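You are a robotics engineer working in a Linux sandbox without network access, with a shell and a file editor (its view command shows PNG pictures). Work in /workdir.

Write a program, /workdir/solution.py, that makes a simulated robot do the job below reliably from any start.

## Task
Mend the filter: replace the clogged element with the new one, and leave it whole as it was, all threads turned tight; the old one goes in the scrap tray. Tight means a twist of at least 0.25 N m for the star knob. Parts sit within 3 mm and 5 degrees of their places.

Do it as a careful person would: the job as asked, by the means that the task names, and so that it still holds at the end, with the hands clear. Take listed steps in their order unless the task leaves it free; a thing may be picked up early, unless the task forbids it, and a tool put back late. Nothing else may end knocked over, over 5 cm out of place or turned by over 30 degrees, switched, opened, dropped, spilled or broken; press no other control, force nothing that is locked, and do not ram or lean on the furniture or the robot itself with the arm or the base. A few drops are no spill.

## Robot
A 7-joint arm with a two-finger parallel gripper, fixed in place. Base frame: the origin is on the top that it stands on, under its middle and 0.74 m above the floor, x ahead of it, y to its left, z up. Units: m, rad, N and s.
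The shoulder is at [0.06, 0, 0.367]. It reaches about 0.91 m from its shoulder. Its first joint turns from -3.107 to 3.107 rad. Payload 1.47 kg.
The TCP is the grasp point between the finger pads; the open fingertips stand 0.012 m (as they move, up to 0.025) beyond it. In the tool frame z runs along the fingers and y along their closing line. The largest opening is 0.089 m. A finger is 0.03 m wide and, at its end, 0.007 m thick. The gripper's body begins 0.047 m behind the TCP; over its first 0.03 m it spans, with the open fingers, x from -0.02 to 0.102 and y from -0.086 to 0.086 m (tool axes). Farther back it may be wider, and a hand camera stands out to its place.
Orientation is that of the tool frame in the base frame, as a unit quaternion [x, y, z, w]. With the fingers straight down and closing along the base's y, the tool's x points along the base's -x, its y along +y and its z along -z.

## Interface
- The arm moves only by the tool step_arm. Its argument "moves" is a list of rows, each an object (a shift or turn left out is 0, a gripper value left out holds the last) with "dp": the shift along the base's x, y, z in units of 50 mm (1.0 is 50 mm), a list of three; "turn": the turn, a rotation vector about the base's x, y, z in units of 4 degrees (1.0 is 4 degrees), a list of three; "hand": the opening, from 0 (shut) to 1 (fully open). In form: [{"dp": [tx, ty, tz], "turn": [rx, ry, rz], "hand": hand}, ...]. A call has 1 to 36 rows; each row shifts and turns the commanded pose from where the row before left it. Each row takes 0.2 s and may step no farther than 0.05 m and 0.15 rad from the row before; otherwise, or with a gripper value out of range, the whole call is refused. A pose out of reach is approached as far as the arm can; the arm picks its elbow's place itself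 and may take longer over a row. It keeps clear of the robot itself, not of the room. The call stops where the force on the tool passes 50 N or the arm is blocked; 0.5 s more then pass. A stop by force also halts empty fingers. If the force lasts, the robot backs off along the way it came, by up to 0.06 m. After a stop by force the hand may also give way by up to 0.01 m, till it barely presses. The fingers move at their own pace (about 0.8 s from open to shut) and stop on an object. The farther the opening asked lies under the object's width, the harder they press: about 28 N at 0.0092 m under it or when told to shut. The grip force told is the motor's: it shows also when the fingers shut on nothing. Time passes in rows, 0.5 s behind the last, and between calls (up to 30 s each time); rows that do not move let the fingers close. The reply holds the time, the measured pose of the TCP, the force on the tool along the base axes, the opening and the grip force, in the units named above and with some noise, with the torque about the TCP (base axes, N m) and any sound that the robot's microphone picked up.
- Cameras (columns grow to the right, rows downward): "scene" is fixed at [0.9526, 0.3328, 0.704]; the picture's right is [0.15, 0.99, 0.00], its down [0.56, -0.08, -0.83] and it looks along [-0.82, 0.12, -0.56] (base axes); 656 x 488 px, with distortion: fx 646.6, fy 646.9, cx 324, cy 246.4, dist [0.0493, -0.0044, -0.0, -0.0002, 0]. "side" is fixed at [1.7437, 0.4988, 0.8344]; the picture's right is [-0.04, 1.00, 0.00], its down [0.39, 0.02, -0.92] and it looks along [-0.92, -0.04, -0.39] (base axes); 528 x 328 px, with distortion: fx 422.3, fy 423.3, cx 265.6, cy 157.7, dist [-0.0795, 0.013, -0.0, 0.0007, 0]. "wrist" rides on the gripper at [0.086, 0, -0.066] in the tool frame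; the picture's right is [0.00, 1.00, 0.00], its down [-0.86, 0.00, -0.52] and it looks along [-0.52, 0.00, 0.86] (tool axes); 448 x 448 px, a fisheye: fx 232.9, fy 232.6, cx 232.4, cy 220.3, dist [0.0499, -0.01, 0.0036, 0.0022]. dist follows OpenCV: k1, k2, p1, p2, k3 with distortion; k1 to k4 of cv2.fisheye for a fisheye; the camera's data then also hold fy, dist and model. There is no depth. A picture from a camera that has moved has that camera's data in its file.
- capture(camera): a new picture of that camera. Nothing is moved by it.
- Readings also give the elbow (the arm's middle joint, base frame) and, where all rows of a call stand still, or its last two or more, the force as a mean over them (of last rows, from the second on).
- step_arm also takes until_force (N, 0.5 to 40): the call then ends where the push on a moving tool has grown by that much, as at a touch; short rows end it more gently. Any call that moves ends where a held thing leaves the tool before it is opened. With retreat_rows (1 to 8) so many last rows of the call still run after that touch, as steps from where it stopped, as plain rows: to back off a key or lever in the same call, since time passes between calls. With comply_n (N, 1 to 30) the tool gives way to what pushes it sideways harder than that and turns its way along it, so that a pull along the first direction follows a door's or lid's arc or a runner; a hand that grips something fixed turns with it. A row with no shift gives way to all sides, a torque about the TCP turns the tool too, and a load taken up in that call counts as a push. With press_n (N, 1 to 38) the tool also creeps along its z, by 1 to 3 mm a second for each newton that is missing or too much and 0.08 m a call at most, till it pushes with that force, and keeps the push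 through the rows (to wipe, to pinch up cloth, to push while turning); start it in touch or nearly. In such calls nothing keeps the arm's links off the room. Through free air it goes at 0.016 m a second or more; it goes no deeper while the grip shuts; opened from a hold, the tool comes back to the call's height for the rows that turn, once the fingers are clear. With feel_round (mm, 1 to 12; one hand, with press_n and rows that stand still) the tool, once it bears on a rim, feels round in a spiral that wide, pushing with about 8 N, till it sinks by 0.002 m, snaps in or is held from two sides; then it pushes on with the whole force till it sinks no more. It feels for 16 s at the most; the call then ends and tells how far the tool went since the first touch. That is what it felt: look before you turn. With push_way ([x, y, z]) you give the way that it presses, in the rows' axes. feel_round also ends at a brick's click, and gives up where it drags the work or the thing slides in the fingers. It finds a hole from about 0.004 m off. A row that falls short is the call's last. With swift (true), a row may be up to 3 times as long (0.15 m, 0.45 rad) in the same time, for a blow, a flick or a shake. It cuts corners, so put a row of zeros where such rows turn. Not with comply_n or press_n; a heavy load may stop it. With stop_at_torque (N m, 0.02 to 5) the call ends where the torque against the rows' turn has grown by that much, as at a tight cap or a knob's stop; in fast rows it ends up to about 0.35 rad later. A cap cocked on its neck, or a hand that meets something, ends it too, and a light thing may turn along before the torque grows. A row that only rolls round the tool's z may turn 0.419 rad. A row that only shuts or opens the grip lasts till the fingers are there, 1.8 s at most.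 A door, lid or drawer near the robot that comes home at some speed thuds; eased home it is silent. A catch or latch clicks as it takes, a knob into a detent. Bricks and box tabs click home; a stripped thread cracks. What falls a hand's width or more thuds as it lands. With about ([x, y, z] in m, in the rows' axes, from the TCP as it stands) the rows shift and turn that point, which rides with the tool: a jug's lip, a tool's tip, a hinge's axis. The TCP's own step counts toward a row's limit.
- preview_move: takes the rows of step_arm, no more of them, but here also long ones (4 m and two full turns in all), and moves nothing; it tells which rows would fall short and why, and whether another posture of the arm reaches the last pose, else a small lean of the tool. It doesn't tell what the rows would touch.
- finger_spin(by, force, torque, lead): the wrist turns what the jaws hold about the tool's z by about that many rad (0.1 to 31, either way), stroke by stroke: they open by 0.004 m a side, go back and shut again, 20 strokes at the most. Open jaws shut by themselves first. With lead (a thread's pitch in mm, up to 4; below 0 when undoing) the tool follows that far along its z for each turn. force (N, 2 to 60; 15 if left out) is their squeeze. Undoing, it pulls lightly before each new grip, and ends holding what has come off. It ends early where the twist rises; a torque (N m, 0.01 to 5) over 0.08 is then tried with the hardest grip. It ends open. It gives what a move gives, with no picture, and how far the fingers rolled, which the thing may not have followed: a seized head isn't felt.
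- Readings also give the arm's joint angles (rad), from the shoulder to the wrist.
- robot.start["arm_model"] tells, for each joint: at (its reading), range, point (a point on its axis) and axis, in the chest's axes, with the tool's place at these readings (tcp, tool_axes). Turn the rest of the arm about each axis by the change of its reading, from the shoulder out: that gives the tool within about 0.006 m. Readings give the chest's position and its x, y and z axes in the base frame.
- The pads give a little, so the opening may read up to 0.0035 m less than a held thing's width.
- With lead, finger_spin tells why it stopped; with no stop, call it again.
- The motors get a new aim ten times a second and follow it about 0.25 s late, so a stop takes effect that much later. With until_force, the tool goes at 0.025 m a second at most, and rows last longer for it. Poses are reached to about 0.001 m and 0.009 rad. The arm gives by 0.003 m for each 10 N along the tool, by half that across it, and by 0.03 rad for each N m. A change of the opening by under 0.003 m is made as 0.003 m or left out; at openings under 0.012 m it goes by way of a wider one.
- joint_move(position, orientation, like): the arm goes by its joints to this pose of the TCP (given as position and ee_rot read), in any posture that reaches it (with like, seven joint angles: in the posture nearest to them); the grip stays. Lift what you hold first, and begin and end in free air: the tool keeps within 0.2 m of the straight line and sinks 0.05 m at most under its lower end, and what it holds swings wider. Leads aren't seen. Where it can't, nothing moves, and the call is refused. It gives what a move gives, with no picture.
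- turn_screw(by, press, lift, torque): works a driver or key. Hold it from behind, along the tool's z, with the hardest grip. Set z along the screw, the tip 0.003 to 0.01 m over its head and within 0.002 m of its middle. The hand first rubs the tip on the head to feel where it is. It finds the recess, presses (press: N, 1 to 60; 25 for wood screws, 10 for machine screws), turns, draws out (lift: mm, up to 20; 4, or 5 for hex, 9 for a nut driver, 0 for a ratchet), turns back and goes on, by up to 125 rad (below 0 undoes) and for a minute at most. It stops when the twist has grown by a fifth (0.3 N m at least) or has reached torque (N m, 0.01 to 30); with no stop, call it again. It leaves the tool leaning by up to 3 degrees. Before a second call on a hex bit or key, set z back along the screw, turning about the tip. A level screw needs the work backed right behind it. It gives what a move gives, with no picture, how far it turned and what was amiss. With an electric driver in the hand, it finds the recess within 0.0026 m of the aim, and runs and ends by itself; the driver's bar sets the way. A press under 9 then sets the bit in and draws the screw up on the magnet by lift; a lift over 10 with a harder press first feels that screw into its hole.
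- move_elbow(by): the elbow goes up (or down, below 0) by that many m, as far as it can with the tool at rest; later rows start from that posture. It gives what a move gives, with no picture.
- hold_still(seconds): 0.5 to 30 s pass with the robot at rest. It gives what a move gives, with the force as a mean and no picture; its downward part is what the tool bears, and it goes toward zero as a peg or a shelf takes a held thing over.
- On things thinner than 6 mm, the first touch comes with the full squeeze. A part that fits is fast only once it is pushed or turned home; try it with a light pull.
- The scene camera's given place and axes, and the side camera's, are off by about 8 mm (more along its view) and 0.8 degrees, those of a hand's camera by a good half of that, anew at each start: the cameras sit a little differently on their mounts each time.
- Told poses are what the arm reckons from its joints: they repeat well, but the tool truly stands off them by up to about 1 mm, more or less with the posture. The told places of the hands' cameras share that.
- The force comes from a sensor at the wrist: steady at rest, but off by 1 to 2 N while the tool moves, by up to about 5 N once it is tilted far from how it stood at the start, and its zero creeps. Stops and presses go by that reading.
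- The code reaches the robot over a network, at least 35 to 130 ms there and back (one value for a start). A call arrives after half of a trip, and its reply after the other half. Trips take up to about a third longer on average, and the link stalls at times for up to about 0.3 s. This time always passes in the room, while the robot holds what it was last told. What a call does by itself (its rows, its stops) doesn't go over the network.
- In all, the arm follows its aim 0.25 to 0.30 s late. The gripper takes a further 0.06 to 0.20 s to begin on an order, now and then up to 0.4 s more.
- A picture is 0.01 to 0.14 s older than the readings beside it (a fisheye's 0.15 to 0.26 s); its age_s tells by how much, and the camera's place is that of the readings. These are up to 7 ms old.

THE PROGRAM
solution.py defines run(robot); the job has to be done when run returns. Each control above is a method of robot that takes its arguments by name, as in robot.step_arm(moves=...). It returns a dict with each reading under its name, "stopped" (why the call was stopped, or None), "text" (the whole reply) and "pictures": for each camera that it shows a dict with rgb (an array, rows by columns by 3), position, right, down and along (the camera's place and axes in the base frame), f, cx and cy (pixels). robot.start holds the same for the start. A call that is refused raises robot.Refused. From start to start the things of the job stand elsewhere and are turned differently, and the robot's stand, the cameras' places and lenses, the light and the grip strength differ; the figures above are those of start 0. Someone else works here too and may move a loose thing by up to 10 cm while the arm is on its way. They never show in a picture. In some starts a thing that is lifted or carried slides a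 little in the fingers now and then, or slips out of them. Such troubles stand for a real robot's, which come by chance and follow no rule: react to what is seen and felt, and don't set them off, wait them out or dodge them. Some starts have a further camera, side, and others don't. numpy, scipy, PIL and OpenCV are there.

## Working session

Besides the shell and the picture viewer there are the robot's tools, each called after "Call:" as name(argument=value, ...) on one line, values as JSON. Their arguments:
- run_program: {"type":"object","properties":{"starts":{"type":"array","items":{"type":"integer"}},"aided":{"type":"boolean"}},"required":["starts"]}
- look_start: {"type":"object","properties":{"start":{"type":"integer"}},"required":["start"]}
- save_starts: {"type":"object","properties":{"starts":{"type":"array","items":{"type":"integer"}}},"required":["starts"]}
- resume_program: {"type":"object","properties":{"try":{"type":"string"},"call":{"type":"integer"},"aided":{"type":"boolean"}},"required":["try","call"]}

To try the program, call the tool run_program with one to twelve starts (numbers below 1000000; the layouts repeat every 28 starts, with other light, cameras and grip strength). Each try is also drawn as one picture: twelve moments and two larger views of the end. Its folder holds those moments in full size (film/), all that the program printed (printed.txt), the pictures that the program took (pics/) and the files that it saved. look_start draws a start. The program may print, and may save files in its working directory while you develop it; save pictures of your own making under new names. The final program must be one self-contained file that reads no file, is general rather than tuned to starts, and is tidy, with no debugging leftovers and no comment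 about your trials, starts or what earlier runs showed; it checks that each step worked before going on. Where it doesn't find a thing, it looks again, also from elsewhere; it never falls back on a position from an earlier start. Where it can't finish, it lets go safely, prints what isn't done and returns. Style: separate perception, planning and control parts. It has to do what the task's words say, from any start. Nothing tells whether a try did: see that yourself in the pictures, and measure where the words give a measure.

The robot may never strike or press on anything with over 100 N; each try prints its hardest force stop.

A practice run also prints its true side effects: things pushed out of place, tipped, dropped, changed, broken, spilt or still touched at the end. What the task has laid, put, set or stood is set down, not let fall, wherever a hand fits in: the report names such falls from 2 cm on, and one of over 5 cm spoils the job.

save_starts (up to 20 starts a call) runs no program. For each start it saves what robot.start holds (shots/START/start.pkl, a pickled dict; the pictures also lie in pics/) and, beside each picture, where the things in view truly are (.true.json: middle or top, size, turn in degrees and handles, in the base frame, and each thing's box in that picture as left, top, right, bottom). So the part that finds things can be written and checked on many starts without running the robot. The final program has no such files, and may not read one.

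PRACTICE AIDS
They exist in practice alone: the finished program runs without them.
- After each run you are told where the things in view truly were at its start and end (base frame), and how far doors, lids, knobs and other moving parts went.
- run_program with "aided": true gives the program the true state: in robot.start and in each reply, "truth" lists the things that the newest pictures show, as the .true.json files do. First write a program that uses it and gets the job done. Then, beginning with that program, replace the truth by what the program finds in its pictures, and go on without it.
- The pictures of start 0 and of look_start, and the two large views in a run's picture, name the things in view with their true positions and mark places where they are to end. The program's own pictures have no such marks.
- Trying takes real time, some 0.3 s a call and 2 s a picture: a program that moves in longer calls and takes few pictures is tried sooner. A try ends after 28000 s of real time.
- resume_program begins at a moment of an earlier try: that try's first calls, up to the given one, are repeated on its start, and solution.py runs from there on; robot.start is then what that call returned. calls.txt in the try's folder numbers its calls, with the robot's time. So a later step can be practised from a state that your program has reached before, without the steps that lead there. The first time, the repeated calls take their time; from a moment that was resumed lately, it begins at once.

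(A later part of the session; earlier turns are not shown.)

```bash
cd /workdir; ls -la . src dev runs; cat src/a_head.py src/b_models.py
```

```text
.:
total 8464
drwxr-xr-x  8 agent agent    4096 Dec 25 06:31 .
drwxr-xr-x 22 root  root     4096 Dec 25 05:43 ..
-rw-r--r--  1 agent agent 1253843 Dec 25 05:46 card.png
drwxr-xr-x  2 agent agent    4096 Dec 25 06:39 dev
drwxr-xr-x  2 agent agent    4096 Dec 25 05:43 pics
drwxr-xr-x 19 agent agent    4096 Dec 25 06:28 runs
-rw-r--r--  1 agent agent 3095456 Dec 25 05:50 sheet0.png
-rw-r--r--  1 agent agent 2992459 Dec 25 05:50 sheet12.png
-rw-r--r--  1 agent agent 1053411 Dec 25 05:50 sheet24.png
drwxr-xr-x 30 agent agent    4096 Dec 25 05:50 shots
-rw-r--r--  1 agent agent    4144 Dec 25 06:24 solution.py
drwxr-xr-x  2 agent agent    4096 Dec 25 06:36 src
drwxr-xr-x  3 agent agent    4096 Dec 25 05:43 start0
-rw-r--r--  1 agent agent     842 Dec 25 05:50 survey.py
-rw-r--r--  1 agent agent  211670 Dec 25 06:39 v.png

dev:
total 48
drwxr-xr-x 2 agent agent 4096 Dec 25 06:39 .
drwxr-xr-x 8 agent agent 4096 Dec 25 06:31 ..
-rw-r--r-- 1 agent agent 1951 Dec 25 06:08 base.py
-rw-r--r-- 1 agent agent  722 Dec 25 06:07 mont.py
-rw-r--r-- 1 agent agent 1892 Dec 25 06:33 pl.py
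-rw-r--r-- 1 agent agent 1171 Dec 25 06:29 t1.py
-rw-r--r-- 1 agent agent  641 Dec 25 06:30 t2.py
-rw-r--r-- 1 agent agent  327 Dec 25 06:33 t3.py
-rw-r--r-- 1 agent agent  693 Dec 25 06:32 t4.py
-rw-r--r-- 1 agent agent 1678 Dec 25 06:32 t5.py
-rw-r--r-- 1 agent agent 1421 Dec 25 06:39 t6.py
-rw-r--r-- 1 agent agent  736 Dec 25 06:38 t7.py

runs:
total 76
drwxr-xr-x 19 agent agent 4096 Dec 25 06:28 .
drwxr-xr-x  8 agent agent 4096 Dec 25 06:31 ..
drwxr-xr-x  4 agent agent 4096 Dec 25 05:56 003_start0
drwxr-xr-x  4 agent agent 4096 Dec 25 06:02 004_start0
drwxr-xr-x  4 agent agent 4096 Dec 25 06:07 005_start0
drwxr-xr-x  4 agent agent 4096 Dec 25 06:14 006_start0
drwxr-xr-x  4 agent agent 4096 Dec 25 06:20 007_start0
drwxr-xr-x  4 agent agent 4096 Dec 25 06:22 008_start3
drwxr-xr-x  4 agent agent 4096 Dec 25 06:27 009_start0
drwxr-xr-x  4 agent agent 4096 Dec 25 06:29 010_start11
drwxr-xr-x  4 agent agent 4096 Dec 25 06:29 010_start13
drwxr-xr-x  4 agent agent 4096 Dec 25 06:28 010_start15
drwxr-xr-x  4 agent agent 4096 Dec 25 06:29 010_start16
drwxr-xr-x  4 agent agent 4096 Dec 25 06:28 010_start22
drwxr-xr-x  4 agent agent 4096 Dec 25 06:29 010_start24
drwxr-xr-x  4 agent agent 4096 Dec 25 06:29 010_start36
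drwxr-xr-x  4 agent agent 4096 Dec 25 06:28 010_start4
drwxr-xr-x  4 agent agent 4096 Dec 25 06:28 010_start42
drwxr-xr-x  4 agent agent 4096 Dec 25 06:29 010_start6

src:
total 44
drwxr-xr-x 2 agent agent  4096 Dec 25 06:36 .
drwxr-xr-x 8 agent agent  4096 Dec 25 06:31 ..
-rw-r--r-- 1 agent agent  1851 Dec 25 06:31 a_head.py
-rw-r--r-- 1 agent agent  6208 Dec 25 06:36 b_models.py
-rw-r--r-- 1 agent agent 11537 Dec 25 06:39 c_view.py
-rw-r--r-- 1 agent agent  7736 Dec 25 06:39 d_find.py
-rw-r--r-- 1 agent agent  2600 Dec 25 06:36 e_plan.py
"""Replace the clogged element of a coolant filter.

The filter is a stack on a threaded rod: element, brass cap, bowl, star knob.
The file has four parts: models of the things, perception, planning, control.
"""
from dataclasses import dataclass, field, replace

import cv2
import numpy as np
from scipy import ndimage
from scipy.optimize import least_squares
from scipy.spatial.transform import Rotation

UP = np.array([0.0, 0.0, 1.0])


class Trouble(Exception):
    """A step could not be finished."""


def unit(v):
    return v / np.maximum(np.linalg.norm(v, axis=-1, keepdims=True), 1e-12)


def rot(vector):
    return Rotation.from_rotvec(vector).as_matrix()


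def rotvec(matrix):
    return Rotation.from_matrix(matrix).as_rotvec()


def wrap(angle, period=2 * np.pi):
    return (angle + period / 2) % period - period / 2


def heading(angle):
    return np.array([np.cos(angle), np.sin(angle), 0.0])


def at(xy, z):
    return np.array([xy[0], xy[1], z], float)


@dataclass(frozen=True)
class Pose:
    """A place and axes. A part's origin is the middle of its foot, its z the bore."""
    p: np.ndarray
    R: np.ndarray = field(default_factory=lambda: np.eye(3))

    def __matmul__(self, other):
        return Pose(self.p + self.R @ other.p, self.R @ other.R)

    def inverse(self):
        return Pose(-self.R.T @ self.p, self.R.T)

    def to_outer(self, points):
        return np.asarray(points) @ self.R.T + self.p

    def to_inner(self, points):
        return (np.asarray(points) - self.p) @ self.R

    def shifted(self, by):
        return Pose(self.p + by, self.R)

    @property
    def axis(self):
        return self.R[:, 2]

    @property
    def tilt(self):
        return float(np.arccos(np.clip(self.R[2, 2], -1, 1)))

    @property
    def yaw(self):
        return float(np.arctan2(self.R[1, 0], self.R[0, 0]))


# ---------------------------------------------------------------------------
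# Models of the things
# ---------------------------------------------------------------------------

@dataclass(frozen=True)
class Part:
    """A turned part: its outline and the edges that show on it."""
    name: str
    colour: str
    profile: tuple          # (z, radius) from the foot to the top
    rims: tuple             # (z, radius, cue, side): circles that show as edges
    walls: tuple            # (z from, z to, radius): cylinders that show in outline
    grip_z: float           # the TCP's height above its foot in a grip from above
    grip_width: float
    seat_z: float           # height of its foot in the assembled filter
    rests: tuple            # tilts in which it can lie when it has fallen
    lobe_depth: float = 0.0

    @property
    def height(self):
        return self.profile[-1][0]

    @property
    def radius(self):
        return max(r for _, r in self.profile)

    def lobed(self, radius, angle):
        """The radius at that angle; only the widest rings carry the six lobes."""
        depth = self.lobe_depth * (radius > 0.7 * self.radius)
        return radius - depth * (1 - np.cos(6 * angle)) / 2

    def contains(self, points, margin=0.0):
        """Which points (in the part's frame) lie deeper in it than the margin."""
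        z = points[..., 2]
        radius = np.interp(z, *zip(*self.profile))
        radius = self.lobed(radius, np.arctan2(points[..., 1], points[..., 0]))
        inside = np.hypot(points[..., 0], points[..., 1]) < radius - margin
        return inside & (z > margin) & (z < self.height - margin)

    def ring(self, z, radius, count):
        angle = np.arange(count) * 2 * np.pi / count
        r = self.lobed(np.full(count, radius), angle)
        return np.stack([r * np.cos(angle), r * np.sin(angle), np.full(count, z)], -1)

    def hull(self):
        return np.vstack([self.ring(z, radius, 12) for z, radius in self.profile])

    def resting(self, tilt, turn=0.0):
        """Its pose on the bench, with its middle over the origin and its top leaning towards `turn`."""
        R = rot(turn * UP) @ rot([0, tilt, 0]) @ rot(np.pi / 6 * UP)
        return Pose(at(-R[:, 2] * self.height / 2, -(self.hull() @ R.T)[:, 2].min()), R)


KNOB = Part("star knob", "dark",
            profile=((0, 0.010), (0.0119, 0.010), (0.012, 0.020), (0.0228, 0.0202), (0.0247, 0.004)),
            rims=((0.012, 0.020, "dark", "outline"), (0.0228, 0.0202, "dark", "outline")),
            walls=(), grip_z=0.029, grip_width=0.036, seat_z=0.144,
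            rests=(1.01, np.pi / 2, np.pi), lobe_depth=0.004)
ROUND_KNOB = replace(KNOB, lobe_depth=0.0, profile=tuple((z, min(r, 0.0185)) for z, r in KNOB.profile),
                     rims=tuple((z, 0.0185, cue, side) for z, _, cue, side in KNOB.rims))
KNOB_TURNS = np.radians([0, 20, 40])
BOWL = Part("filter bowl", "blue",
            profile=((0, 0.029), (0.0995, 0.029), (0.104, 0.026)),
            rims=((0.104, 0.026, "blue", "outline"), (0.0995, 0.029, "blue", "outline"),
                  (0.0594, 0.029, "dark", "below"), (0.0654, 0.029, "dark", "above")),
            walls=((0.016, 0.056, 0.029), (0.069, 0.099, 0.029)),
            grip_z=0.086, grip_width=0.058, seat_z=0.040, rests=(np.pi / 2, np.pi))
CAP = Part("brass cap", "brass",
           profile=((0, 0.019), (0.004, 0.019), (0.0041, 0.010), (0.019, 0.010)),
           rims=((0.0, 0.019, "brass", "outline"), (0.004, 0.019, "brass", "outline"),
                 (0.019, 0.010, "brass", "outline"), (0.019, 0.0046, "dark", "inside")),
           walls=(), grip_z=0.031, grip_width=0.020, seat_z=0.120, rests=(2.11, np.pi))
NEW = Part("new element", "grey",
           profile=((0, 0.022), (0.080, 0.022)),
           rims=((0.080, 0.022, "grey", "outline"), (0.0, 0.022, "dark", "outline"),
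                 (0.080, 0.008, "dark", "inside")),
           walls=(), grip_z=0.072, grip_width=0.044, seat_z=0.040, rests=(np.pi / 2,))
OLD = replace(NEW, name="clogged element", colour="dark",
              rims=((0.080, 0.022, "any", "outline"), (0.0, 0.022, "dark", "outline"),
                    (0.080, 0.008, "dark", "inside")),
              walls=((0.014, 0.074, 0.0215),))

ROD_TOP = 0.152
PITCH = 0.00125
BASE_RADIUS, BASE_HEIGHT = 0.078, 0.052
TRAY_SIZE, TRAY_FLOOR = np.array([0.160, 0.130, 0.035]), 0.004
LEAFLET_SIZE = np.array([0.420, 0.193, 0.265])


def box(xs, ys, zs):
    return np.array([[x, y, z] for x in xs for y in ys for z in zs], float)


def fingertip_reach(gap):
    """How far the fingertips stand beyond the TCP at that opening."""
    return float(np.interp(gap, [0, 0.02, 0.04, 0.06, 0.075, 0.089],
                           [0.025, 0.025, 0.0235, 0.0205, 0.017, 0.012]))


def gripper_outline(gap):
    """Blocks (tool frame) that cover what the wrist camera sees of the gripper."""
    tip, pad = fingertip_reach(gap), gap / 2
    blocks = [box((-0.022, 0.022), (-0.07, -0.02, 0.02, 0.07), (-0.07, -0.040))]
    for side in (-1, 1):
        blocks.append(box((-0.018, 0.018), (side * (pad - 0.001), side * (pad + 0.012)), (-0.06, tip + 0.003)))
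        blocks.append(box((-0.020, 0.020), (side * (pad + 0.004), side * (pad + 0.024)), (-0.06, tip - 0.02)))
        blocks.append(box((-0.020, 0.020), (side * (pad + 0.004), side * 0.09), (-0.06, tip - 0.042)))
    return blocks


def gripper_points(gap):
    """Points (tool frame) on the fingers, body, camera and wrist."""
    tip, pad, span = fingertip_reach(gap), gap / 2, np.linspace
    points = [box((-0.02, 0, 0.02), span(-0.05, 0.05, 5), (-0.047,)),
              box((-0.04, 0.04), span(-0.05, 0.05, 5), (-0.085, -0.12, -0.16, -0.21, -0.26)),
              box((-0.066,), (-0.025, 0, 0.025), (-0.085, -0.11, -0.14)),
              box((0.07, 0.087, 0.104), (-0.02, 0, 0.02), (-0.05, -0.075, -0.1))]
    for side in (-1, 1):
        points += [box((-0.015, 0, 0.015), (side * pad, side * (pad + 0.008)), (tip, tip - 0.015)),
                   box((-0.016, 0.016), (side * (pad + 0.018),), (tip - 0.03,)),
                   box((-0.018, 0.018), (side * (pad + 0.025), side * (pad + 0.042)), (tip - 0.058, tip - 0.09))]
    return np.vstack(points)
```

```bash
cd /workdir; cat src/c_view.py
```

```text
# ---------------------------------------------------------------------------
# Perception
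# ---------------------------------------------------------------------------

def ramp(x, low, high):
    return np.clip((x - low) / (high - low), 0, 1)


class View:
    """A picture with its camera. Colours are taken relative to the bench's wood."""

    def __init__(self, picture, tool=None, gap=None):
        self.rgb = picture["rgb"].astype(np.float32)
        axes = np.array([picture["right"], picture["down"], picture["along"]], float).T
        self.told = Pose(np.array(picture["position"], float), Rotation.from_matrix(axes).as_matrix())
        self.camera = self.told
        self.focal = np.array([picture["f"], picture.get("fy", picture["f"])])
        self.centre = np.array([picture["cx"], picture["cy"]])
        self.dist = np.array(picture.get("dist", np.zeros(5)), float)
        self.fisheye = picture.get("model") == "fisheye"
        self.tool, self.gap = tool, gap
        self.valid = self._valid_pixels()
        self.cues, self.levels = self._colours()

    def mounted(self, error):
        """The camera's pose under a mounting error (shift, then turn, in its own axes)."""
        return self.told @ Pose(error[:3], rot(error[3:]))

    def project(self, points, camera=None):
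        c = (camera or self.camera).to_inner(points)
        k, off_axis = self.dist, np.maximum(np.hypot(c[..., 0], c[..., 1]), 1e-9)
        if self.fisheye:
            t = np.arctan2(off_axis, c[..., 2])
            bent = t * (1 + k[0] * t ** 2 + k[1] * t ** 4 + k[2] * t ** 6 + k[3] * t ** 8)
            bent = np.where(t < 1.4, bent, 9.0)
        else:
            t = off_axis / np.maximum(c[..., 2], 1e-6)
            bent = np.where(t < 1.2, t * (1 + k[0] * t ** 2 + k[1] * t ** 4), 9.0)
        return self.centre + self.focal * c[..., :2] * (bent / off_axis)[..., None]

    def sample(self, image, pixels):
        """Bilinear samples of a one- or three-channel image; 0 outside it."""
        flat = pixels.reshape(-1, 2).astype(np.float32)
        padded = np.resize(flat, (len(flat) // 1024 + 1, 1024, 2))
        values = cv2.remap(image, padded, None, cv2.INTER_LINEAR)
        return values.reshape(-1, *image.shape[2:])[:len(flat)].reshape(pixels.shape[:-1] + image.shape[2:])

    def cue_at(self, cue, points):
        """A colour cue at points of the room, and whether the picture shows them."""
        pixels = self.project(points)
        return self.sample(self.cues[cue], pixels), self.sample(self.valid, pixels) > 0.99

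    def _valid_pixels(self):
        """The pixels that show neither the lens's black corners nor the gripper."""
        valid = np.ones(self.rgb.shape[:2], np.uint8)
        if self.fisheye:
            rows, columns = np.indices(valid.shape)
            lit = self.rgb.max(-1) > 12
            far = np.hypot(columns - self.centre[0], rows - self.centre[1]) > 0.9 * self.focal[0]
            valid = cv2.erode((lit | ~far).astype(np.uint8), np.ones((5, 5), np.uint8))
        if self.tool is not None:
            for corners in gripper_outline(self.gap):
                pixels = self.project(self.tool.to_outer(corners))
                cv2.fillConvexPoly(valid, cv2.convexHull(np.round(pixels).astype(np.int32)), 0)
        return valid.astype(np.float32)

    def _colours(self):
        """For each colour a cue from 0 to 1, and a level that falls across its edges."""
        log = np.log(cv2.GaussianBlur(self.rgb, (0, 0), 0.6) + 8)
        red, blue, light = log[..., 0] - log[..., 1], log[..., 2] - log[..., 1], log[..., 1]
        plain = (self.valid > 0) & (np.abs(red - 0.08) < 0.25) & (np.abs(blue + 0.2) < 0.3) & (light > 4.3)
        if plain.sum() > 500:
            low, high = np.percentile((red - blue)[plain], [62, 90])
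            plain &= (red - blue >= low) & (red - blue <= high)
        else:
            plain = self.valid > 0
        red, blue, light = (x - np.median(x[plain]) for x in (red, blue, light))
        cool = blue - red
        cues = {"blue": ramp(cool, 0.5, 0.8),
                "red": ramp(red, 0.4, 0.8),
                "brass": ramp(-blue, 0.18, 0.5) * ramp(-red, -0.6, -0.45),
                "dark": ramp(-light, 0.45, 1.05),
                "grey": ramp(cool, 0.05, 0.12) * ramp(-cool, -0.7, -0.5),
                "wood": ramp(-cool, -0.1, -0.05) * ramp(cool, -0.18, -0.1) * ramp(light, -0.9, -0.6)}
        cues["dark"] *= 1 - np.maximum(cues["blue"], cues["red"])
        cues["paper"] = cues["grey"] * ramp(light, -0.5, -0.2)
        return cues, {"blue": cool, "grey": cool, "brass": -blue, "dark": -light}


def model_edges(part, pose, view, covers=()):
    """The part's edges that the camera can see: points, tangents and a point on
    the side where the cue is high (all in the part's frame), and the cues."""
    eye = pose.to_inner(view.camera.p)
    points, tangents, inner, cues, outline = [], [], [], [], []

    def add(where, along, towards, cue, in_outline):
        points.append(where), tangents.append(along), inner.append(towards)
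        cues.extend([cue] * len(where)), outline.extend([in_outline] * len(where))

    for z, radius, cue, side in part.rims:
        ring = part.ring(z, radius, 72 if radius > 0.015 else 36)
        towards = {"below": ring - 0.001 * UP, "above": ring + 0.001 * UP}.get(side, ring * [0.95, 0.95, 1])
        add(ring, unit(np.roll(ring, -1, 0) - np.roll(ring, 1, 0)), towards, cue, side == "outline")
    for low, high, radius in part.walls:
        if np.hypot(*eye[:2]) > 1.1 * radius:
            spread = np.arccos(radius / np.hypot(*eye[:2]))
            for angle in np.arctan2(eye[1], eye[0]) + np.array([-spread, spread]):
                line = radius * heading(angle) + np.arange(low, high, 0.003)[:, None] * UP
                add(line, np.tile(UP, (len(line), 1)), line * [0.95, 0.95, 1], part.colour, False)
    points, tangents, inner = np.vstack(points), np.vstack(tangents), np.vstack(inner)
    steps = np.geomspace(0.0008, 0.12, 36)[:, None, None] * unit(eye - points)
    hidden = part.contains(points + steps, 0.00015).any(0)
    hidden |= np.array(outline) & part.contains(points - steps, 0.00015).any(0)
    for other, other_pose in covers:
        hidden |= other.contains(other_pose.to_inner(pose.to_outer(points + steps)), -0.0015).any(0)
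    return points[~hidden], tangents[~hidden], inner[~hidden], np.array(cues)[~hidden]


def match_edges(part, pose, view, reach, covers=()):
    """Finds the picture's edge within `reach` pixels of each model edge point.
    Gives the points (part frame), their edge pixels, the normals, and how many were sought."""
    points, tangents, inner, cues = model_edges(part, pose, view, covers)
    pixels = view.project(pose.to_outer(points))
    along = unit(view.project(pose.to_outer(points + 1e-4 * tangents)) - pixels)
    normals = along[:, ::-1] * [1, -1]
    normals *= np.sign(((pixels - view.project(pose.to_outer(inner))) * normals).sum(1))[:, None]
    offsets = np.arange(-reach - 1.5, reach + 1.6, 0.5)
    lines = pixels[:, None] + offsets[:, None] * normals[:, None]
    shown = view.sample(view.valid, lines[:, np.abs(offsets) <= 2]).min(1) > 0.99
    points, pixels, normals, lines, cues = (x[shown] for x in (points, pixels, normals, lines, cues))
    if len(points) == 0:
        return points, pixels, normals, 0
    slope = ndimage.gaussian_filter1d(view.sample(view.rgb, lines), 1.4, axis=1, order=1, mode="nearest")
    strength = np.linalg.norm(slope, axis=-1)
    fall = np.ones_like(strength)
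    for cue in set(cues) - {"any"}:
        values = view.sample(view.levels[cue], lines[cues == cue])
        fall[cues == cue] = ramp(-ndimage.gaussian_filter1d(values, 2, axis=1, order=1, mode="nearest"), 0, 0.015)
    merit = strength * fall * np.exp(-0.5 * (offsets / (reach + 1)) ** 2) * (view.sample(view.valid, lines) > 0.99)
    peaks = (strength[:, 1:-1] >= strength[:, :-2]) & (strength[:, 1:-1] > strength[:, 2:])
    merit = merit[:, 1:-1] * peaks * (np.abs(offsets[1:-1]) <= reach)
    rows, best = np.arange(len(points)), merit.argmax(1) + 1
    before, top, after = (strength[rows, best + i] for i in (-1, 0, 1))
    found = merit.max(1) > 2.0
    shift = offsets[best] + 0.25 * (after - before) / np.maximum(2 * top - before - after, 1e-6)
    return points[found], (pixels + shift[:, None] * normals)[found], normals[found], len(points)


def edge_errors(view, pose, match, camera=None):
    points, pixels, normals, _ = match
    return ((view.project(pose.to_outer(points), camera) - pixels) * normals).sum(1)


def fit_part(part, pose, views, freedom, reaches=(5, 3, 2, 1.5), covers=()):
    """Moves the pose along the rows of `freedom` (shift and turn about the grip
    point, each scaled to its likely size) till the edges fit the pictures.
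    Gives the pose and the share of its edges that the pictures confirm."""
    pivot, freedom = pose.to_outer(min(part.grip_z, 0.8 * part.height) * UP), np.atleast_2d(freedom)

    def moved(x):
        change = x @ freedom
        turn = rot(change[3:])
        return Pose(pivot + change[:3] + turn @ (pose.p - pivot), turn @ pose.R)

    def errors(x):
        return np.concatenate([edge_errors(v, moved(x), m) for v, m in zip(views, matches)] + [0.5 * x])

    x = np.zeros(len(freedom))
    for reach in reaches:
        matches = [match_edges(part, moved(x), view, reach, covers) for view in views]
        if sum(len(m[0]) for m in matches) < 8:
            return pose, 0.0
        x = least_squares(errors, x, loss="cauchy", f_scale=max(0.4, reach / 4), max_nfev=15).x
    return moved(x), float((np.abs(errors(x)[:-len(x)]) < 0.8).sum() / sum(m[3] for m in matches))


def freedom_on_bench(shift=0.005):
    """Sliding and spinning on a level top."""
    return np.diag([shift, shift, 0, 0, 0, 0.5])[[0, 1, 5]]


def calibrate(views, centre):
    """Finds the wrist camera's mounting error, the filter's axis and the knob's turn from
    views taken all round the closed filter. Also gives the share of edges confirmed."""
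    scale = np.array([0.005] * 3 + [0.008] * 3 + [0.03] * 2 + [1.0])

    def state(x):
        x = x * scale
        axis = centre[:2] + x[6:8]
        return x[:6], Pose(at(axis, BOWL.seat_z)), Pose(at(axis, KNOB.seat_z), rot(x[8] * UP))

    def errors(x, matches):
        error, bowl, knob = state(x)
        rows = [x]
        for view, (on_bowl, on_knob) in zip(views, matches):
            camera = view.mounted(error)
            rows += [edge_errors(view, bowl, on_bowl, camera), edge_errors(view, knob, on_knob, camera)]
        return np.concatenate(rows)

    def refine(x, star, reaches):
        for reach in reaches:
            error, bowl, knob = state(x)
            for view in views:
                view.camera = view.mounted(error)
            matches = [(match_edges(BOWL, bowl, view, reach, [(star, knob)]), match_edges(star, knob, view, reach))
                       for view in views]
            x = least_squares(errors, x, args=(matches,), loss="cauchy", f_scale=max(0.5, reach / 4), max_nfev=15).x
        sought = sum(match[3] for pair in matches for match in pair)
        return x, float((np.abs(errors(x, matches)[len(x):]) < 1).sum() / max(1, sought))

    x, _ = refine(np.zeros(9), ROUND_KNOB, (16, 12, 8, 5))
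    x, share = max((refine(np.append(x[:8], turn), KNOB, (4, 3, 2, 1.5)) for turn in KNOB_TURNS), key=lambda r: r[1])
    error, _, knob = state(x)
    for view in views:
        view.camera = view.mounted(error)
    return error, knob, share
```

```bash
cd /workdir; cat src/d_find.py src/e_plan.py; cat dev/base.py dev/pl.py dev/mont.py; cat solution.py | tail -80
```

```text
def grid(centre, half, step):
    """Points on the bench's plane, in a square round the centre."""
    line = np.arange(-half, half + step / 2, step)
    return at(centre, 0) + np.stack(np.meshgrid(line, line, [0.0], indexing="ij"), -1)[:, :, 0]


def outline_score(view, hull, places, cue):
    """How well the cue fills the hull's outline and ends at it, for the hull shifted
    to each place. Also gives the share of the outline that is in the picture."""
    pixels = view.project(places[:, None] + hull)
    angles = np.arange(10) * np.pi / 5
    ways = np.stack([np.cos(angles), np.sin(angles)], -1)
    rim = np.take_along_axis(pixels, (pixels @ ways.T).argmax(1)[..., None], 1)
    rim = np.concatenate([rim, (rim + np.roll(rim, -1, 1)) / 2], 1)
    ways = np.vstack([ways, unit(ways + np.roll(ways, -1, 0))])
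    middle = rim.mean(1, keepdims=True)
    size = np.linalg.norm(rim - middle, axis=-1).min(1)[:, None, None]
    inside = np.concatenate([middle + share * (rim - middle) for share in (0.35, 0.8)], 1)
    outside = rim + ways * (1.5 + 0.15 * size)

    def mean(samples):
        shown = view.sample(view.valid, samples)
        return (view.sample(view.cues[cue], samples) * shown).sum(1) / (shown.sum(1) + 1), shown.mean(1)

    (filled, shown), (spilt, _) = mean(inside), mean(outside)
    return filled - 0.8 * spilt, shown


def bore_score(view, part, places):
    """How much each place looks like a standing element: a dark bore in a lighter, even ring."""
    top = places[:, None] + part.height * UP
    bore = view.project(top + part.ring(0, 0.004, 5))
    ring = view.project(top + part.ring(0, 0.015, 10))
    around = view.sample(view.levels["dark"], ring)
    contrast = view.sample(view.levels["dark"], bore).mean(1) - around.max(1)
    coloured = sum(view.sample(view.cues[cue], ring).mean(1) for cue in ("blue", "red", "brass"))
    return ramp(contrast, 0, 1.0) * (1 - coloured), view.sample(view.valid, ring).min(1)


def best_places(views, places, look_at, scorer, hidden=None, count=4, apart=0.02):
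    """The best-scoring places, as (score, place). A view counts only where it
    shows the point `look_at` above the place."""
    total, weight = np.zeros(len(places)), np.zeros(len(places))
    for view in views:
        score, shown = scorer(view, places)
        shown = shown * (shown > 0.4)
        if hidden is not None:
            likely = score > 0.1
            shown[likely] *= ~hidden(places[likely] + look_at, view.camera.p)
        total, weight = total + score * shown, weight + shown
    scores, found = total / (weight + 0.3), []
    while len(found) < count and len(scores) and scores.max() > 0.12:
        best = scores.argmax()
        found.append((float(scores[best]), places[best]))
        scores = np.where(np.linalg.norm(places - places[best], axis=1) < apart, -1, scores)
    return found


def showing(views, places, offsets, cue):
    """The places at which some view shows the cue at most of the offsets."""
    places = places.reshape(-1, 3)
    return places[np.max([view.cue_at(cue, places[:, None] + offsets)[0].mean(1) for view in views], 0) > 0.4]


def find_filter(views, centre=(0, 0), half=0.9):
    """Likely places of the closed filter, best first: a blue bowl under a dark knob."""
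    bowl = BOWL.hull() * [1, 1, 0.88] + (BOWL.seat_z + 0.012) * UP
    knob = KNOB.ring(KNOB.seat_z + 0.018, 0.008, 6)

    def scorer(view, places):
        score, shown = outline_score(view, bowl, places, "blue")
        return score + 0.3 * view.cue_at("dark", places[:, None] + knob)[0].mean(1), shown

    places = showing(views, grid(centre, half, 0.005), BOWL.ring(0.135, 0.027, 6), "blue")
    return [place for _, place in best_places(views, places, 0.1 * UP, scorer, count=3, apart=0.05)]


def find_tray(views, centre, half):
    """The red tray's pose, or None."""
    hull = box(*[(-size / 2, size / 2) for size in TRAY_SIZE[:2]], (0, TRAY_SIZE[2]))
    places = showing(views, grid(centre, half, 0.006), CAP.ring(0.02, 0.04, 6), "red")
    found = []
    for R in (rot(turn * UP) for turn in np.arange(12) * np.pi / 12):
        def scorer(view, places):
            return outline_score(view, hull @ R.T, places, "red")
        found += [(score, Pose(place, R)) for score, place in best_places(views, places, 0.02 * UP, scorer, count=1)]
    score, pose = max(found, key=lambda item: item[0], default=(0, None))
    return pose if score > 0.4 else None


class BenchMap:
    """The bench top seen from above: where its wood is bare, and where paper shows."""
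    STEP, HALF = 0.005, 0.6

    def __init__(self, views, centre):
        self.points = grid(centre, self.HALF, self.STEP)
        wood, shown = map(np.array, zip(*(view.cue_at("wood", self.points) for view in views)))
        paper = np.array([view.cue_at("paper", self.points)[0] for view in views])
        self.seen = shown.any(0)
        self.wood = cv2.medianBlur((wood * shown).max(0), 3)
        self.paper = (paper * shown).sum(0) / np.maximum(shown.sum(0), 1) * (1 - self.wood)
        self.room = ndimage.distance_transform_edt(np.pad(self.wood > 0.5, 1))[1:-1, 1:-1] * self.STEP

    def leaflet(self):
        """The pose of the middle of the leaflet's front edge (its y runs to the back), or None."""
        half = LEAFLET_SIZE[0] / 2
        offsets, best = grid((0, 0), half + 0.04, self.STEP), (0.05, None)
        wood = np.where(self.seen, self.wood, 0.2).astype(np.float32)
        paper = np.where(self.seen, self.paper, 0.3).astype(np.float32)

        def mean(image, mask):
            return np.maximum(cv2.filter2D(image, -1, (mask / mask.sum()).astype(np.float32)), 0)

        for R in (rot(turn * UP) for turn in np.radians(np.arange(0, 360, 3))):
            x, y, _ = np.moveaxis(offsets @ R, -1, 0)
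            across, front = np.abs(x) < half, (y > 0.002) & (y < 0.03)
            score = mean(wood, across & (y < 0) & (y > -0.02)) * mean(paper, across & (y > 0) & (y < 0.025))
            score *= mean(1 - wood, across & (y > 0) & (y < 0.12))
            for side in (-1, 1):
                score *= mean(wood, (side * x > half + 0.008) & (side * x < half + 0.04) & front)
            score *= (self.points - self.points.mean((0, 1))) @ R[:, 1] > 0  # it faces the filter
            if score.max() > best[0]:
                best = (score.max(), Pose(self.points[np.unravel_index(score.argmax(), score.shape)], R))
        return best[1]


def fit_standing(part, place, views, covers=()):
    """Fits a part that stands upright near that place. Gives its pose and the share confirmed."""
    turns = KNOB_TURNS if part.lobe_depth else (0.0,)
    fits = [fit_part(part, Pose(place, rot(turn * UP)), views, freedom_on_bench(), (7, 4, 2, 1.5), covers)
            for turn in turns]
    return max(fits, key=lambda fit: fit[1])


def find_standing(part, views, centre, half, hidden, floor=0.0):
    """The pose of the part where it stands upright in that square, or None."""
    if part in (NEW, OLD):
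        places = showing(views, grid(centre, half, 0.002) + floor * UP, [part.height * UP], "dark")

        def scorer(view, places):
            return bore_score(view, part, places)
    else:
        places = showing(views, grid(centre, half, 0.003) + floor * UP,
                         part.ring(0.8 * part.height, 0.4 * part.radius, 5), part.colour)

        def scorer(view, places):
            return outline_score(view, part.hull(), places, part.colour)
    close = [view for view in views if view.fisheye]
    fits = [fit_standing(part, place, close) for _, place in best_places(views, places, part.height * UP, scorer, hidden)]
    pose, share = max(fits, key=lambda fit: fit[1], default=(None, 0))
    return pose if share > 0.55 else None


# ---------------------------------------------------------------------------
# Planning
# ---------------------------------------------------------------------------

SHOULDER = np.array([0.06, 0.0, 0.367])
FULL_GAP = 0.0888


def box_distance(points, low, high):
    beyond = np.maximum(np.asarray(low) - points, points - np.asarray(high))
    return np.linalg.norm(np.maximum(beyond, 0), axis=-1) + np.minimum(beyond.max(-1), 0)


def cylinder_distance(points, radius, height):
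    flat = np.stack([np.hypot(points[..., 0], points[..., 1]), points[..., 2]], -1)
    return box_distance(flat, (-radius, 0), (radius, height))


class Bench:
    """What is known of the things on the bench."""

    def __init__(self, axis, chart, leaflet):
        self.axis, self.chart, self.leaflet = axis, chart, leaflet
        self.tray = None
        self.parts = {}

    def fixed_distance(self, points):
        """The distance from each point to the filter's base and rod, the robot's stand and the leaflet."""
        local = points - self.axis
        distances = [cylinder_distance(local, BASE_RADIUS, 0.012), cylinder_distance(local, 0.04, BASE_HEIGHT),
                     cylinder_distance(local, 0.07, 0.04), cylinder_distance(local, 0.004, ROD_TOP),
                     box_distance(points, (-0.25, -0.19, 0), (0.17, 0.19, 0.105))]
        if self.leaflet is not None:
            local, (width, depth, height) = self.leaflet.to_inner(points), LEAFLET_SIZE
            face = local @ [0, -0.89, 0.455]
            distances.append(np.maximum(box_distance(local, (-width / 2, 0, 0), (width / 2, depth, height)), face))
        return np.min(distances, 0)

    def distance(self, points, ignore=()):
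        """The distance from each point to the nearest thing."""
        distances = [self.fixed_distance(points)]
        if self.tray is not None:
            half = TRAY_SIZE * [0.5, 0.5, 1]
            local = self.tray.to_inner(points)
            hollow = box_distance(local, -half * [1, 1, 0] + 0.004, half + [-0.004, -0.004, 1])
            distances.append(np.maximum(box_distance(local, -half * [1, 1, 0], half), -hollow))
        distances += [cylinder_distance(pose.to_inner(points), part.radius, part.height)
                      for part, pose in self.parts.items() if part not in ignore]
        return np.min(distances, 0)

    def hidden(self, points, eye):
        """Which points lie in or behind the fixed things, seen from the eye."""
        steps = np.linspace(0, 0.4, 40)[:, None, None] * unit(eye - points)
        return (self.fixed_distance(points + steps) < 0).any(0)

import numpy as np, json, pickle, os
from scipy.spatial.transform import Rotation as Rot
def down(yaw):
    c,s=np.cos(yaw),np.sin(yaw)
    return np.array([[c,s,0],[s,-c,0],[0,0,-1.]])
class A:
    def __init__(s,robot):
        s.r=robot; s.last=robot.start; s.n=0
    def upd(s,rep,tag=''):
        s.last=rep
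        print(tag,rep.get('time'),rep.get('position'),'%.0f'%np.degrees(s.yaw),'F',rep.get('contact_force'),rep.get('torque'),rep.get('finger_gap'),rep.get('grasp_force'),short(rep['text']))
        return rep
    @property
    def p(s): return np.array(s.last['position'])
    @property
    def R(s): return Rot.from_quat(s.last['ee_rot']).as_matrix()
    @property
    def yaw(s): return np.arctan2(s.R[1,0],s.R[0,0])
    def step(s,dp=(0,0,0),rv=(0,0,0),hand=None,v=0.045,n=None,tail=0,**kw):
        dp=np.array(dp,float); rv=np.array(rv,float)
        n=n or int(max(1,np.ceil(np.linalg.norm(dp)/v),np.ceil(np.linalg.norm(rv)/0.14)))
        row={'dp':list(map(float,dp/n/0.05)),'turn':list(map(float,np.degrees(rv/n)/4))}
        if hand is not None: row['hand']=float(hand)
        rows=[row]*n+[{}]*tail
        return s.upd(s.r.step_arm(moves=rows,**kw),'step')
    def goto(s,p,yaw=None,R=None,**kw):
        if R is None: R=down(s.yaw if yaw is None else yaw)
        return s.step(np.array(p)-s.p,Rot.from_matrix(R@s.R.T).as_rotvec(),**kw)
    def hand(s,h): return s.upd(s.r.step_arm(moves=[{'hand':h}]),'hand')
    def cap(s,c='wrist'):
        rep=s.r.capture(camera=c); return rep
    def truth(s,rep=None):
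        for t in (rep or s.last).get('truth',[]): print('   ',t)
def short(t): return ' | '.join(l for l in t.split('\n') if not l.startswith(('chest','elbow','joint','position','ee_rot','time','contact_f','torque:','finger_gap','grasp_f')))
def tr(rep,*names):
    for t in rep.get('truth',[]):
        if any(k in t['name'] for k in names): print('    ',t['name'],t['centre'],t['yaw'],t['tilt'],t['foot_top_z'])
import glob,pickle,json,time
exec(''.join(open(f).read() for f in sorted(glob.glob('/workdir/src/[a-e]_*.py'))))
np.set_printoptions(precision=2,suppress=True,linewidth=170)
def load(st):
    D=pickle.load(open(f'/workdir/runs/010_start{st}/log.pkl','rb'))
    V=[View(l['pic'],Pose(l['p'],l['R']),l['gap']) if l['cam']=='wrist' else View(l['pic']) for l in D['log']]
    T={t['name']:t for l in D['log'] for t in l['truth']}
    return D,V,T
STS=[4,6,11,13,15,16,22,24,36,42]
def overlay(view,items,size=400,pad=12):
    allp=np.vstack([view.project(pose.to_outer(model_edges(part,pose,view,cov)[0])) for part,pose,cov in items])
    c=(allp.min(0)+allp.max(0))/2; w=(allp.max(0)-allp.min(0)).max()+2*pad; s=size/w
    M=np.array([[s,0,size/2-s*c[0]],[0,s,size/2-s*c[1]]])
    im=cv2.warpAffine((view.rgb*(0.7+0.3*view.valid[...,None])).astype(np.uint8),M,(size,size),flags=cv2.INTER_CUBIC)
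    for p in allp: cv2.circle(im,tuple(np.round((M@[*p,1])*8).astype(int)),8,(0,255,0),-1,cv2.LINE_AA,3)
    return im
def show(ims,cols):
    ims=list(ims); ims+=[np.zeros_like(ims[0])]*(-len(ims)%cols)
    cv2.imwrite('/workdir/v.png',np.vstack([np.hstack(ims[i:i+cols]) for i in range(0,len(ims),cols)])[...,::-1])
def overlay(view,items,size=400,pad=8,reach=1.5):
    allp=np.vstack([view.project(pose.to_outer(model_edges(part,pose,view,cov)[0])) for part,pose,cov in items])
    c=(allp.min(0)+allp.max(0))/2; w=(allp.max(0)-allp.min(0)).max()+2*pad; s=size/w
    M=np.array([[s,0,size/2-s*c[0]],[0,s,size/2-s*c[1]]])
    im=cv2.warpAffine((view.rgb*(0.7+0.3*view.valid[...,None])).astype(np.uint8),M,(size,size),flags=cv2.INTER_CUBIC)
    def dot(p,col): cv2.circle(im,tuple(np.round((M@[*p,1])*8).astype(int)),8,col,-1,cv2.LINE_AA,3)
    for p in allp: dot(p,(255,0,0))
    for part,pose,cov in items:
        for p in match_edges(part,pose,view,reach,cov)[1]: dot(p,(0,255,0))
    return im
import sys,glob
from PIL import Image, ImageDraw
# mont.py rundir cols size names...
d,cols,size=sys.argv[1],int(sys.argv[2]),int(sys.argv[3]); names=sys.argv[4:]
d=glob.glob(f'/workdir/runs/{d}*')[0]
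fs=[sorted(glob.glob(f'{d}/pics/{n}*.png'))[-1] for n in names] if names else sorted(glob.glob(f'{d}/pics/*wrist.png'))
W=Image.new('RGB',(size*cols,size*((len(fs)+cols-1)//cols)))
for i,f in enumerate(fs):
    im=Image.open(f).convert('RGB'); im.thumbnail((size,size)) if im.width>size else None
    if im.width<size: im=im.resize((size,size*im.height//im.width),Image.LANCZOS)
    ImageDraw.Draw(im).text((3,3),f.split('/')[-1][:3],fill=(255,255,0)); W.paste(im,(size*(i%cols),size*(i//cols)))
W.save('/workdir/v.png')
import numpy as np, json, pickle, os
from scipy.spatial.transform import Rotation as Rot
def down(yaw):
    c,s=np.cos(yaw),np.sin(yaw)
    return np.array([[c,s,0],[s,-c,0],[0,0,-1.]])
class A:
    def __init__(s,robot):
        s.r=robot; s.last=robot.start; s.n=0
    def upd(s,rep,tag=''):
        s.last=rep
        print(tag,rep.get('time'),rep.get('position'),'%.0f'%np.degrees(s.yaw),'F',rep.get('contact_force'),rep.get('torque'),rep.get('finger_gap'),rep.get('grasp_force'),short(rep['text']))
        return rep
    @property
    def p(s): return np.array(s.last['position'])
    @property
    def R(s): return Rot.from_quat(s.last['ee_rot']).as_matrix()
    @property
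    def yaw(s): return np.arctan2(s.R[1,0],s.R[0,0])
    def step(s,dp=(0,0,0),rv=(0,0,0),hand=None,v=0.045,n=None,tail=0,**kw):
        dp=np.array(dp,float); rv=np.array(rv,float)
        n=n or int(max(1,np.ceil(np.linalg.norm(dp)/v),np.ceil(np.linalg.norm(rv)/0.14)))
        row={'dp':list(map(float,dp/n/0.05)),'turn':list(map(float,np.degrees(rv/n)/4))}
        if hand is not None: row['hand']=float(hand)
        rows=[row]*n+[{}]*tail
        return s.upd(s.r.step_arm(moves=rows,**kw),'step')
    def goto(s,p,yaw=None,R=None,**kw):
        if R is None: R=down(s.yaw if yaw is None else yaw)
        return s.step(np.array(p)-s.p,Rot.from_matrix(R@s.R.T).as_rotvec(),**kw)
    def hand(s,h): return s.upd(s.r.step_arm(moves=[{'hand':h}]),'hand')
    def cap(s,c='wrist'):
        rep=s.r.capture(camera=c); return rep
    def truth(s,rep=None):
        for t in (rep or s.last).get('truth',[]): print('   ',t)
def short(t): return ' | '.join(l for l in t.split('\n') if not l.startswith(('chest','elbow','joint','position','ee_rot','time','contact_f','torque:','finger_gap','grasp_f')))
def tr(rep,*names):
    for t in rep.get('truth',[]):
        if any(k in t['name'] for k in names): print('    ',t['name'],t['centre'],t['yaw'],t['tilt'],t['foot_top_z'])
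class C(A):
    def __init__(s,r):
        A.__init__(s,r); s.cp=s.p; s.cR=s.R
    def to(s,p,yaw,v=0.045,tail=2,**k):
        R=down(yaw); dp=np.array(p)-s.cp; rv=Rot.from_matrix(R@s.cR.T).as_rotvec()
        rep=s.step(dp,rv,v=v,tail=tail,**k); s.cp=np.array(p,float); s.cR=R; return rep
    def roll(s,ang,dz=0,w=0.4,tail=0,**k):
        n=int(np.ceil(abs(ang)/w))
        return s.upd(s.r.step_arm(moves=[{'dp':[0,0,dz/n/0.05],'turn':[0,0,np.degrees(ang/n)/4]}]*n+[{}]*tail,**k),'roll')
def survey(robot):
    a=C(robot); T={t['name']:t for t in robot.start['truth']}
    c=np.array(T['star knob']['centre']); az=np.arctan2(c[1],c[0]-0.06); log=[]
    def snap(cam='wrist'):
        r=a.cap(cam); log.append(dict(cam=cam,pic=r['pictures'][cam],truth=r['truth'],p=a.p,R=a.R,gap=a.last['finger_gap']))
    y=az-2.356; p=[c[0],c[1],0.34]
    a.upd(robot.joint_move(position=p,orientation=list(Rot.from_matrix(down(y)).as_quat()),like=[az,0.4,0,1.7,0,1.0,az-y])); a.cp=np.array(p); a.cR=down(y)
    for z,sg in ((0.34,1),(0.21,-1)):
        a.to([c[0],c[1],z],y); snap()
        for i in range(3):
            a.roll(sg*np.pi/2,tail=2); y+=sg*np.pi/2; a.cR=down(y); snap()
        if z>0.3: snap('scene')
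    pickle.dump(dict(start=robot.start,log=log),open('log.pkl','wb'))
def run(robot):
    if robot.start['time']<1: return survey(robot)
    a=C(robot); a.upd(robot.hold_still(seconds=0.5)); 
    c=np.array([0.297,0.552]); az=np.arctan2(c[1],c[0]-.06)
    k=np.array([0.298,0.419]); y=np.radians(47+30)
    a.upd(robot.joint_move(position=[k[0],k[1],0.2],orientation=list(Rot.from_matrix(down(y)).as_quat()),like=a.last['joint angles'])); a.cp=np.array([k[0],k[1],0.2]); a.cR=down(y)
    a.to([k[0],k[1],0.06],y,hand=0.7); a.cap(); a.to([k[0],k[1],0.024],y); a.hand(0); a.cap(); a.to([k[0],k[1],0.2],y)
    y+=2*np.pi/3
    a.to([c[0],c[1],0.19],y); tr(a.cap(),'knob')
    a.step((0,0,-0.03),v=0.003,until_force=4); tr(a.cap(),'knob')
    a.step((0,0,-0.001),tail=3)
    for i in range(9):
        for j in range(2): r=a.roll(-2*np.pi/3,dz=-0.00125/3,stop_at_torque=0.12)
        if r['stopped']: break
        tr(r,'knob'); a.hand(0.56); a.roll(4*np.pi/3); a.hand(0); tr(a.cap(),'knob')
```

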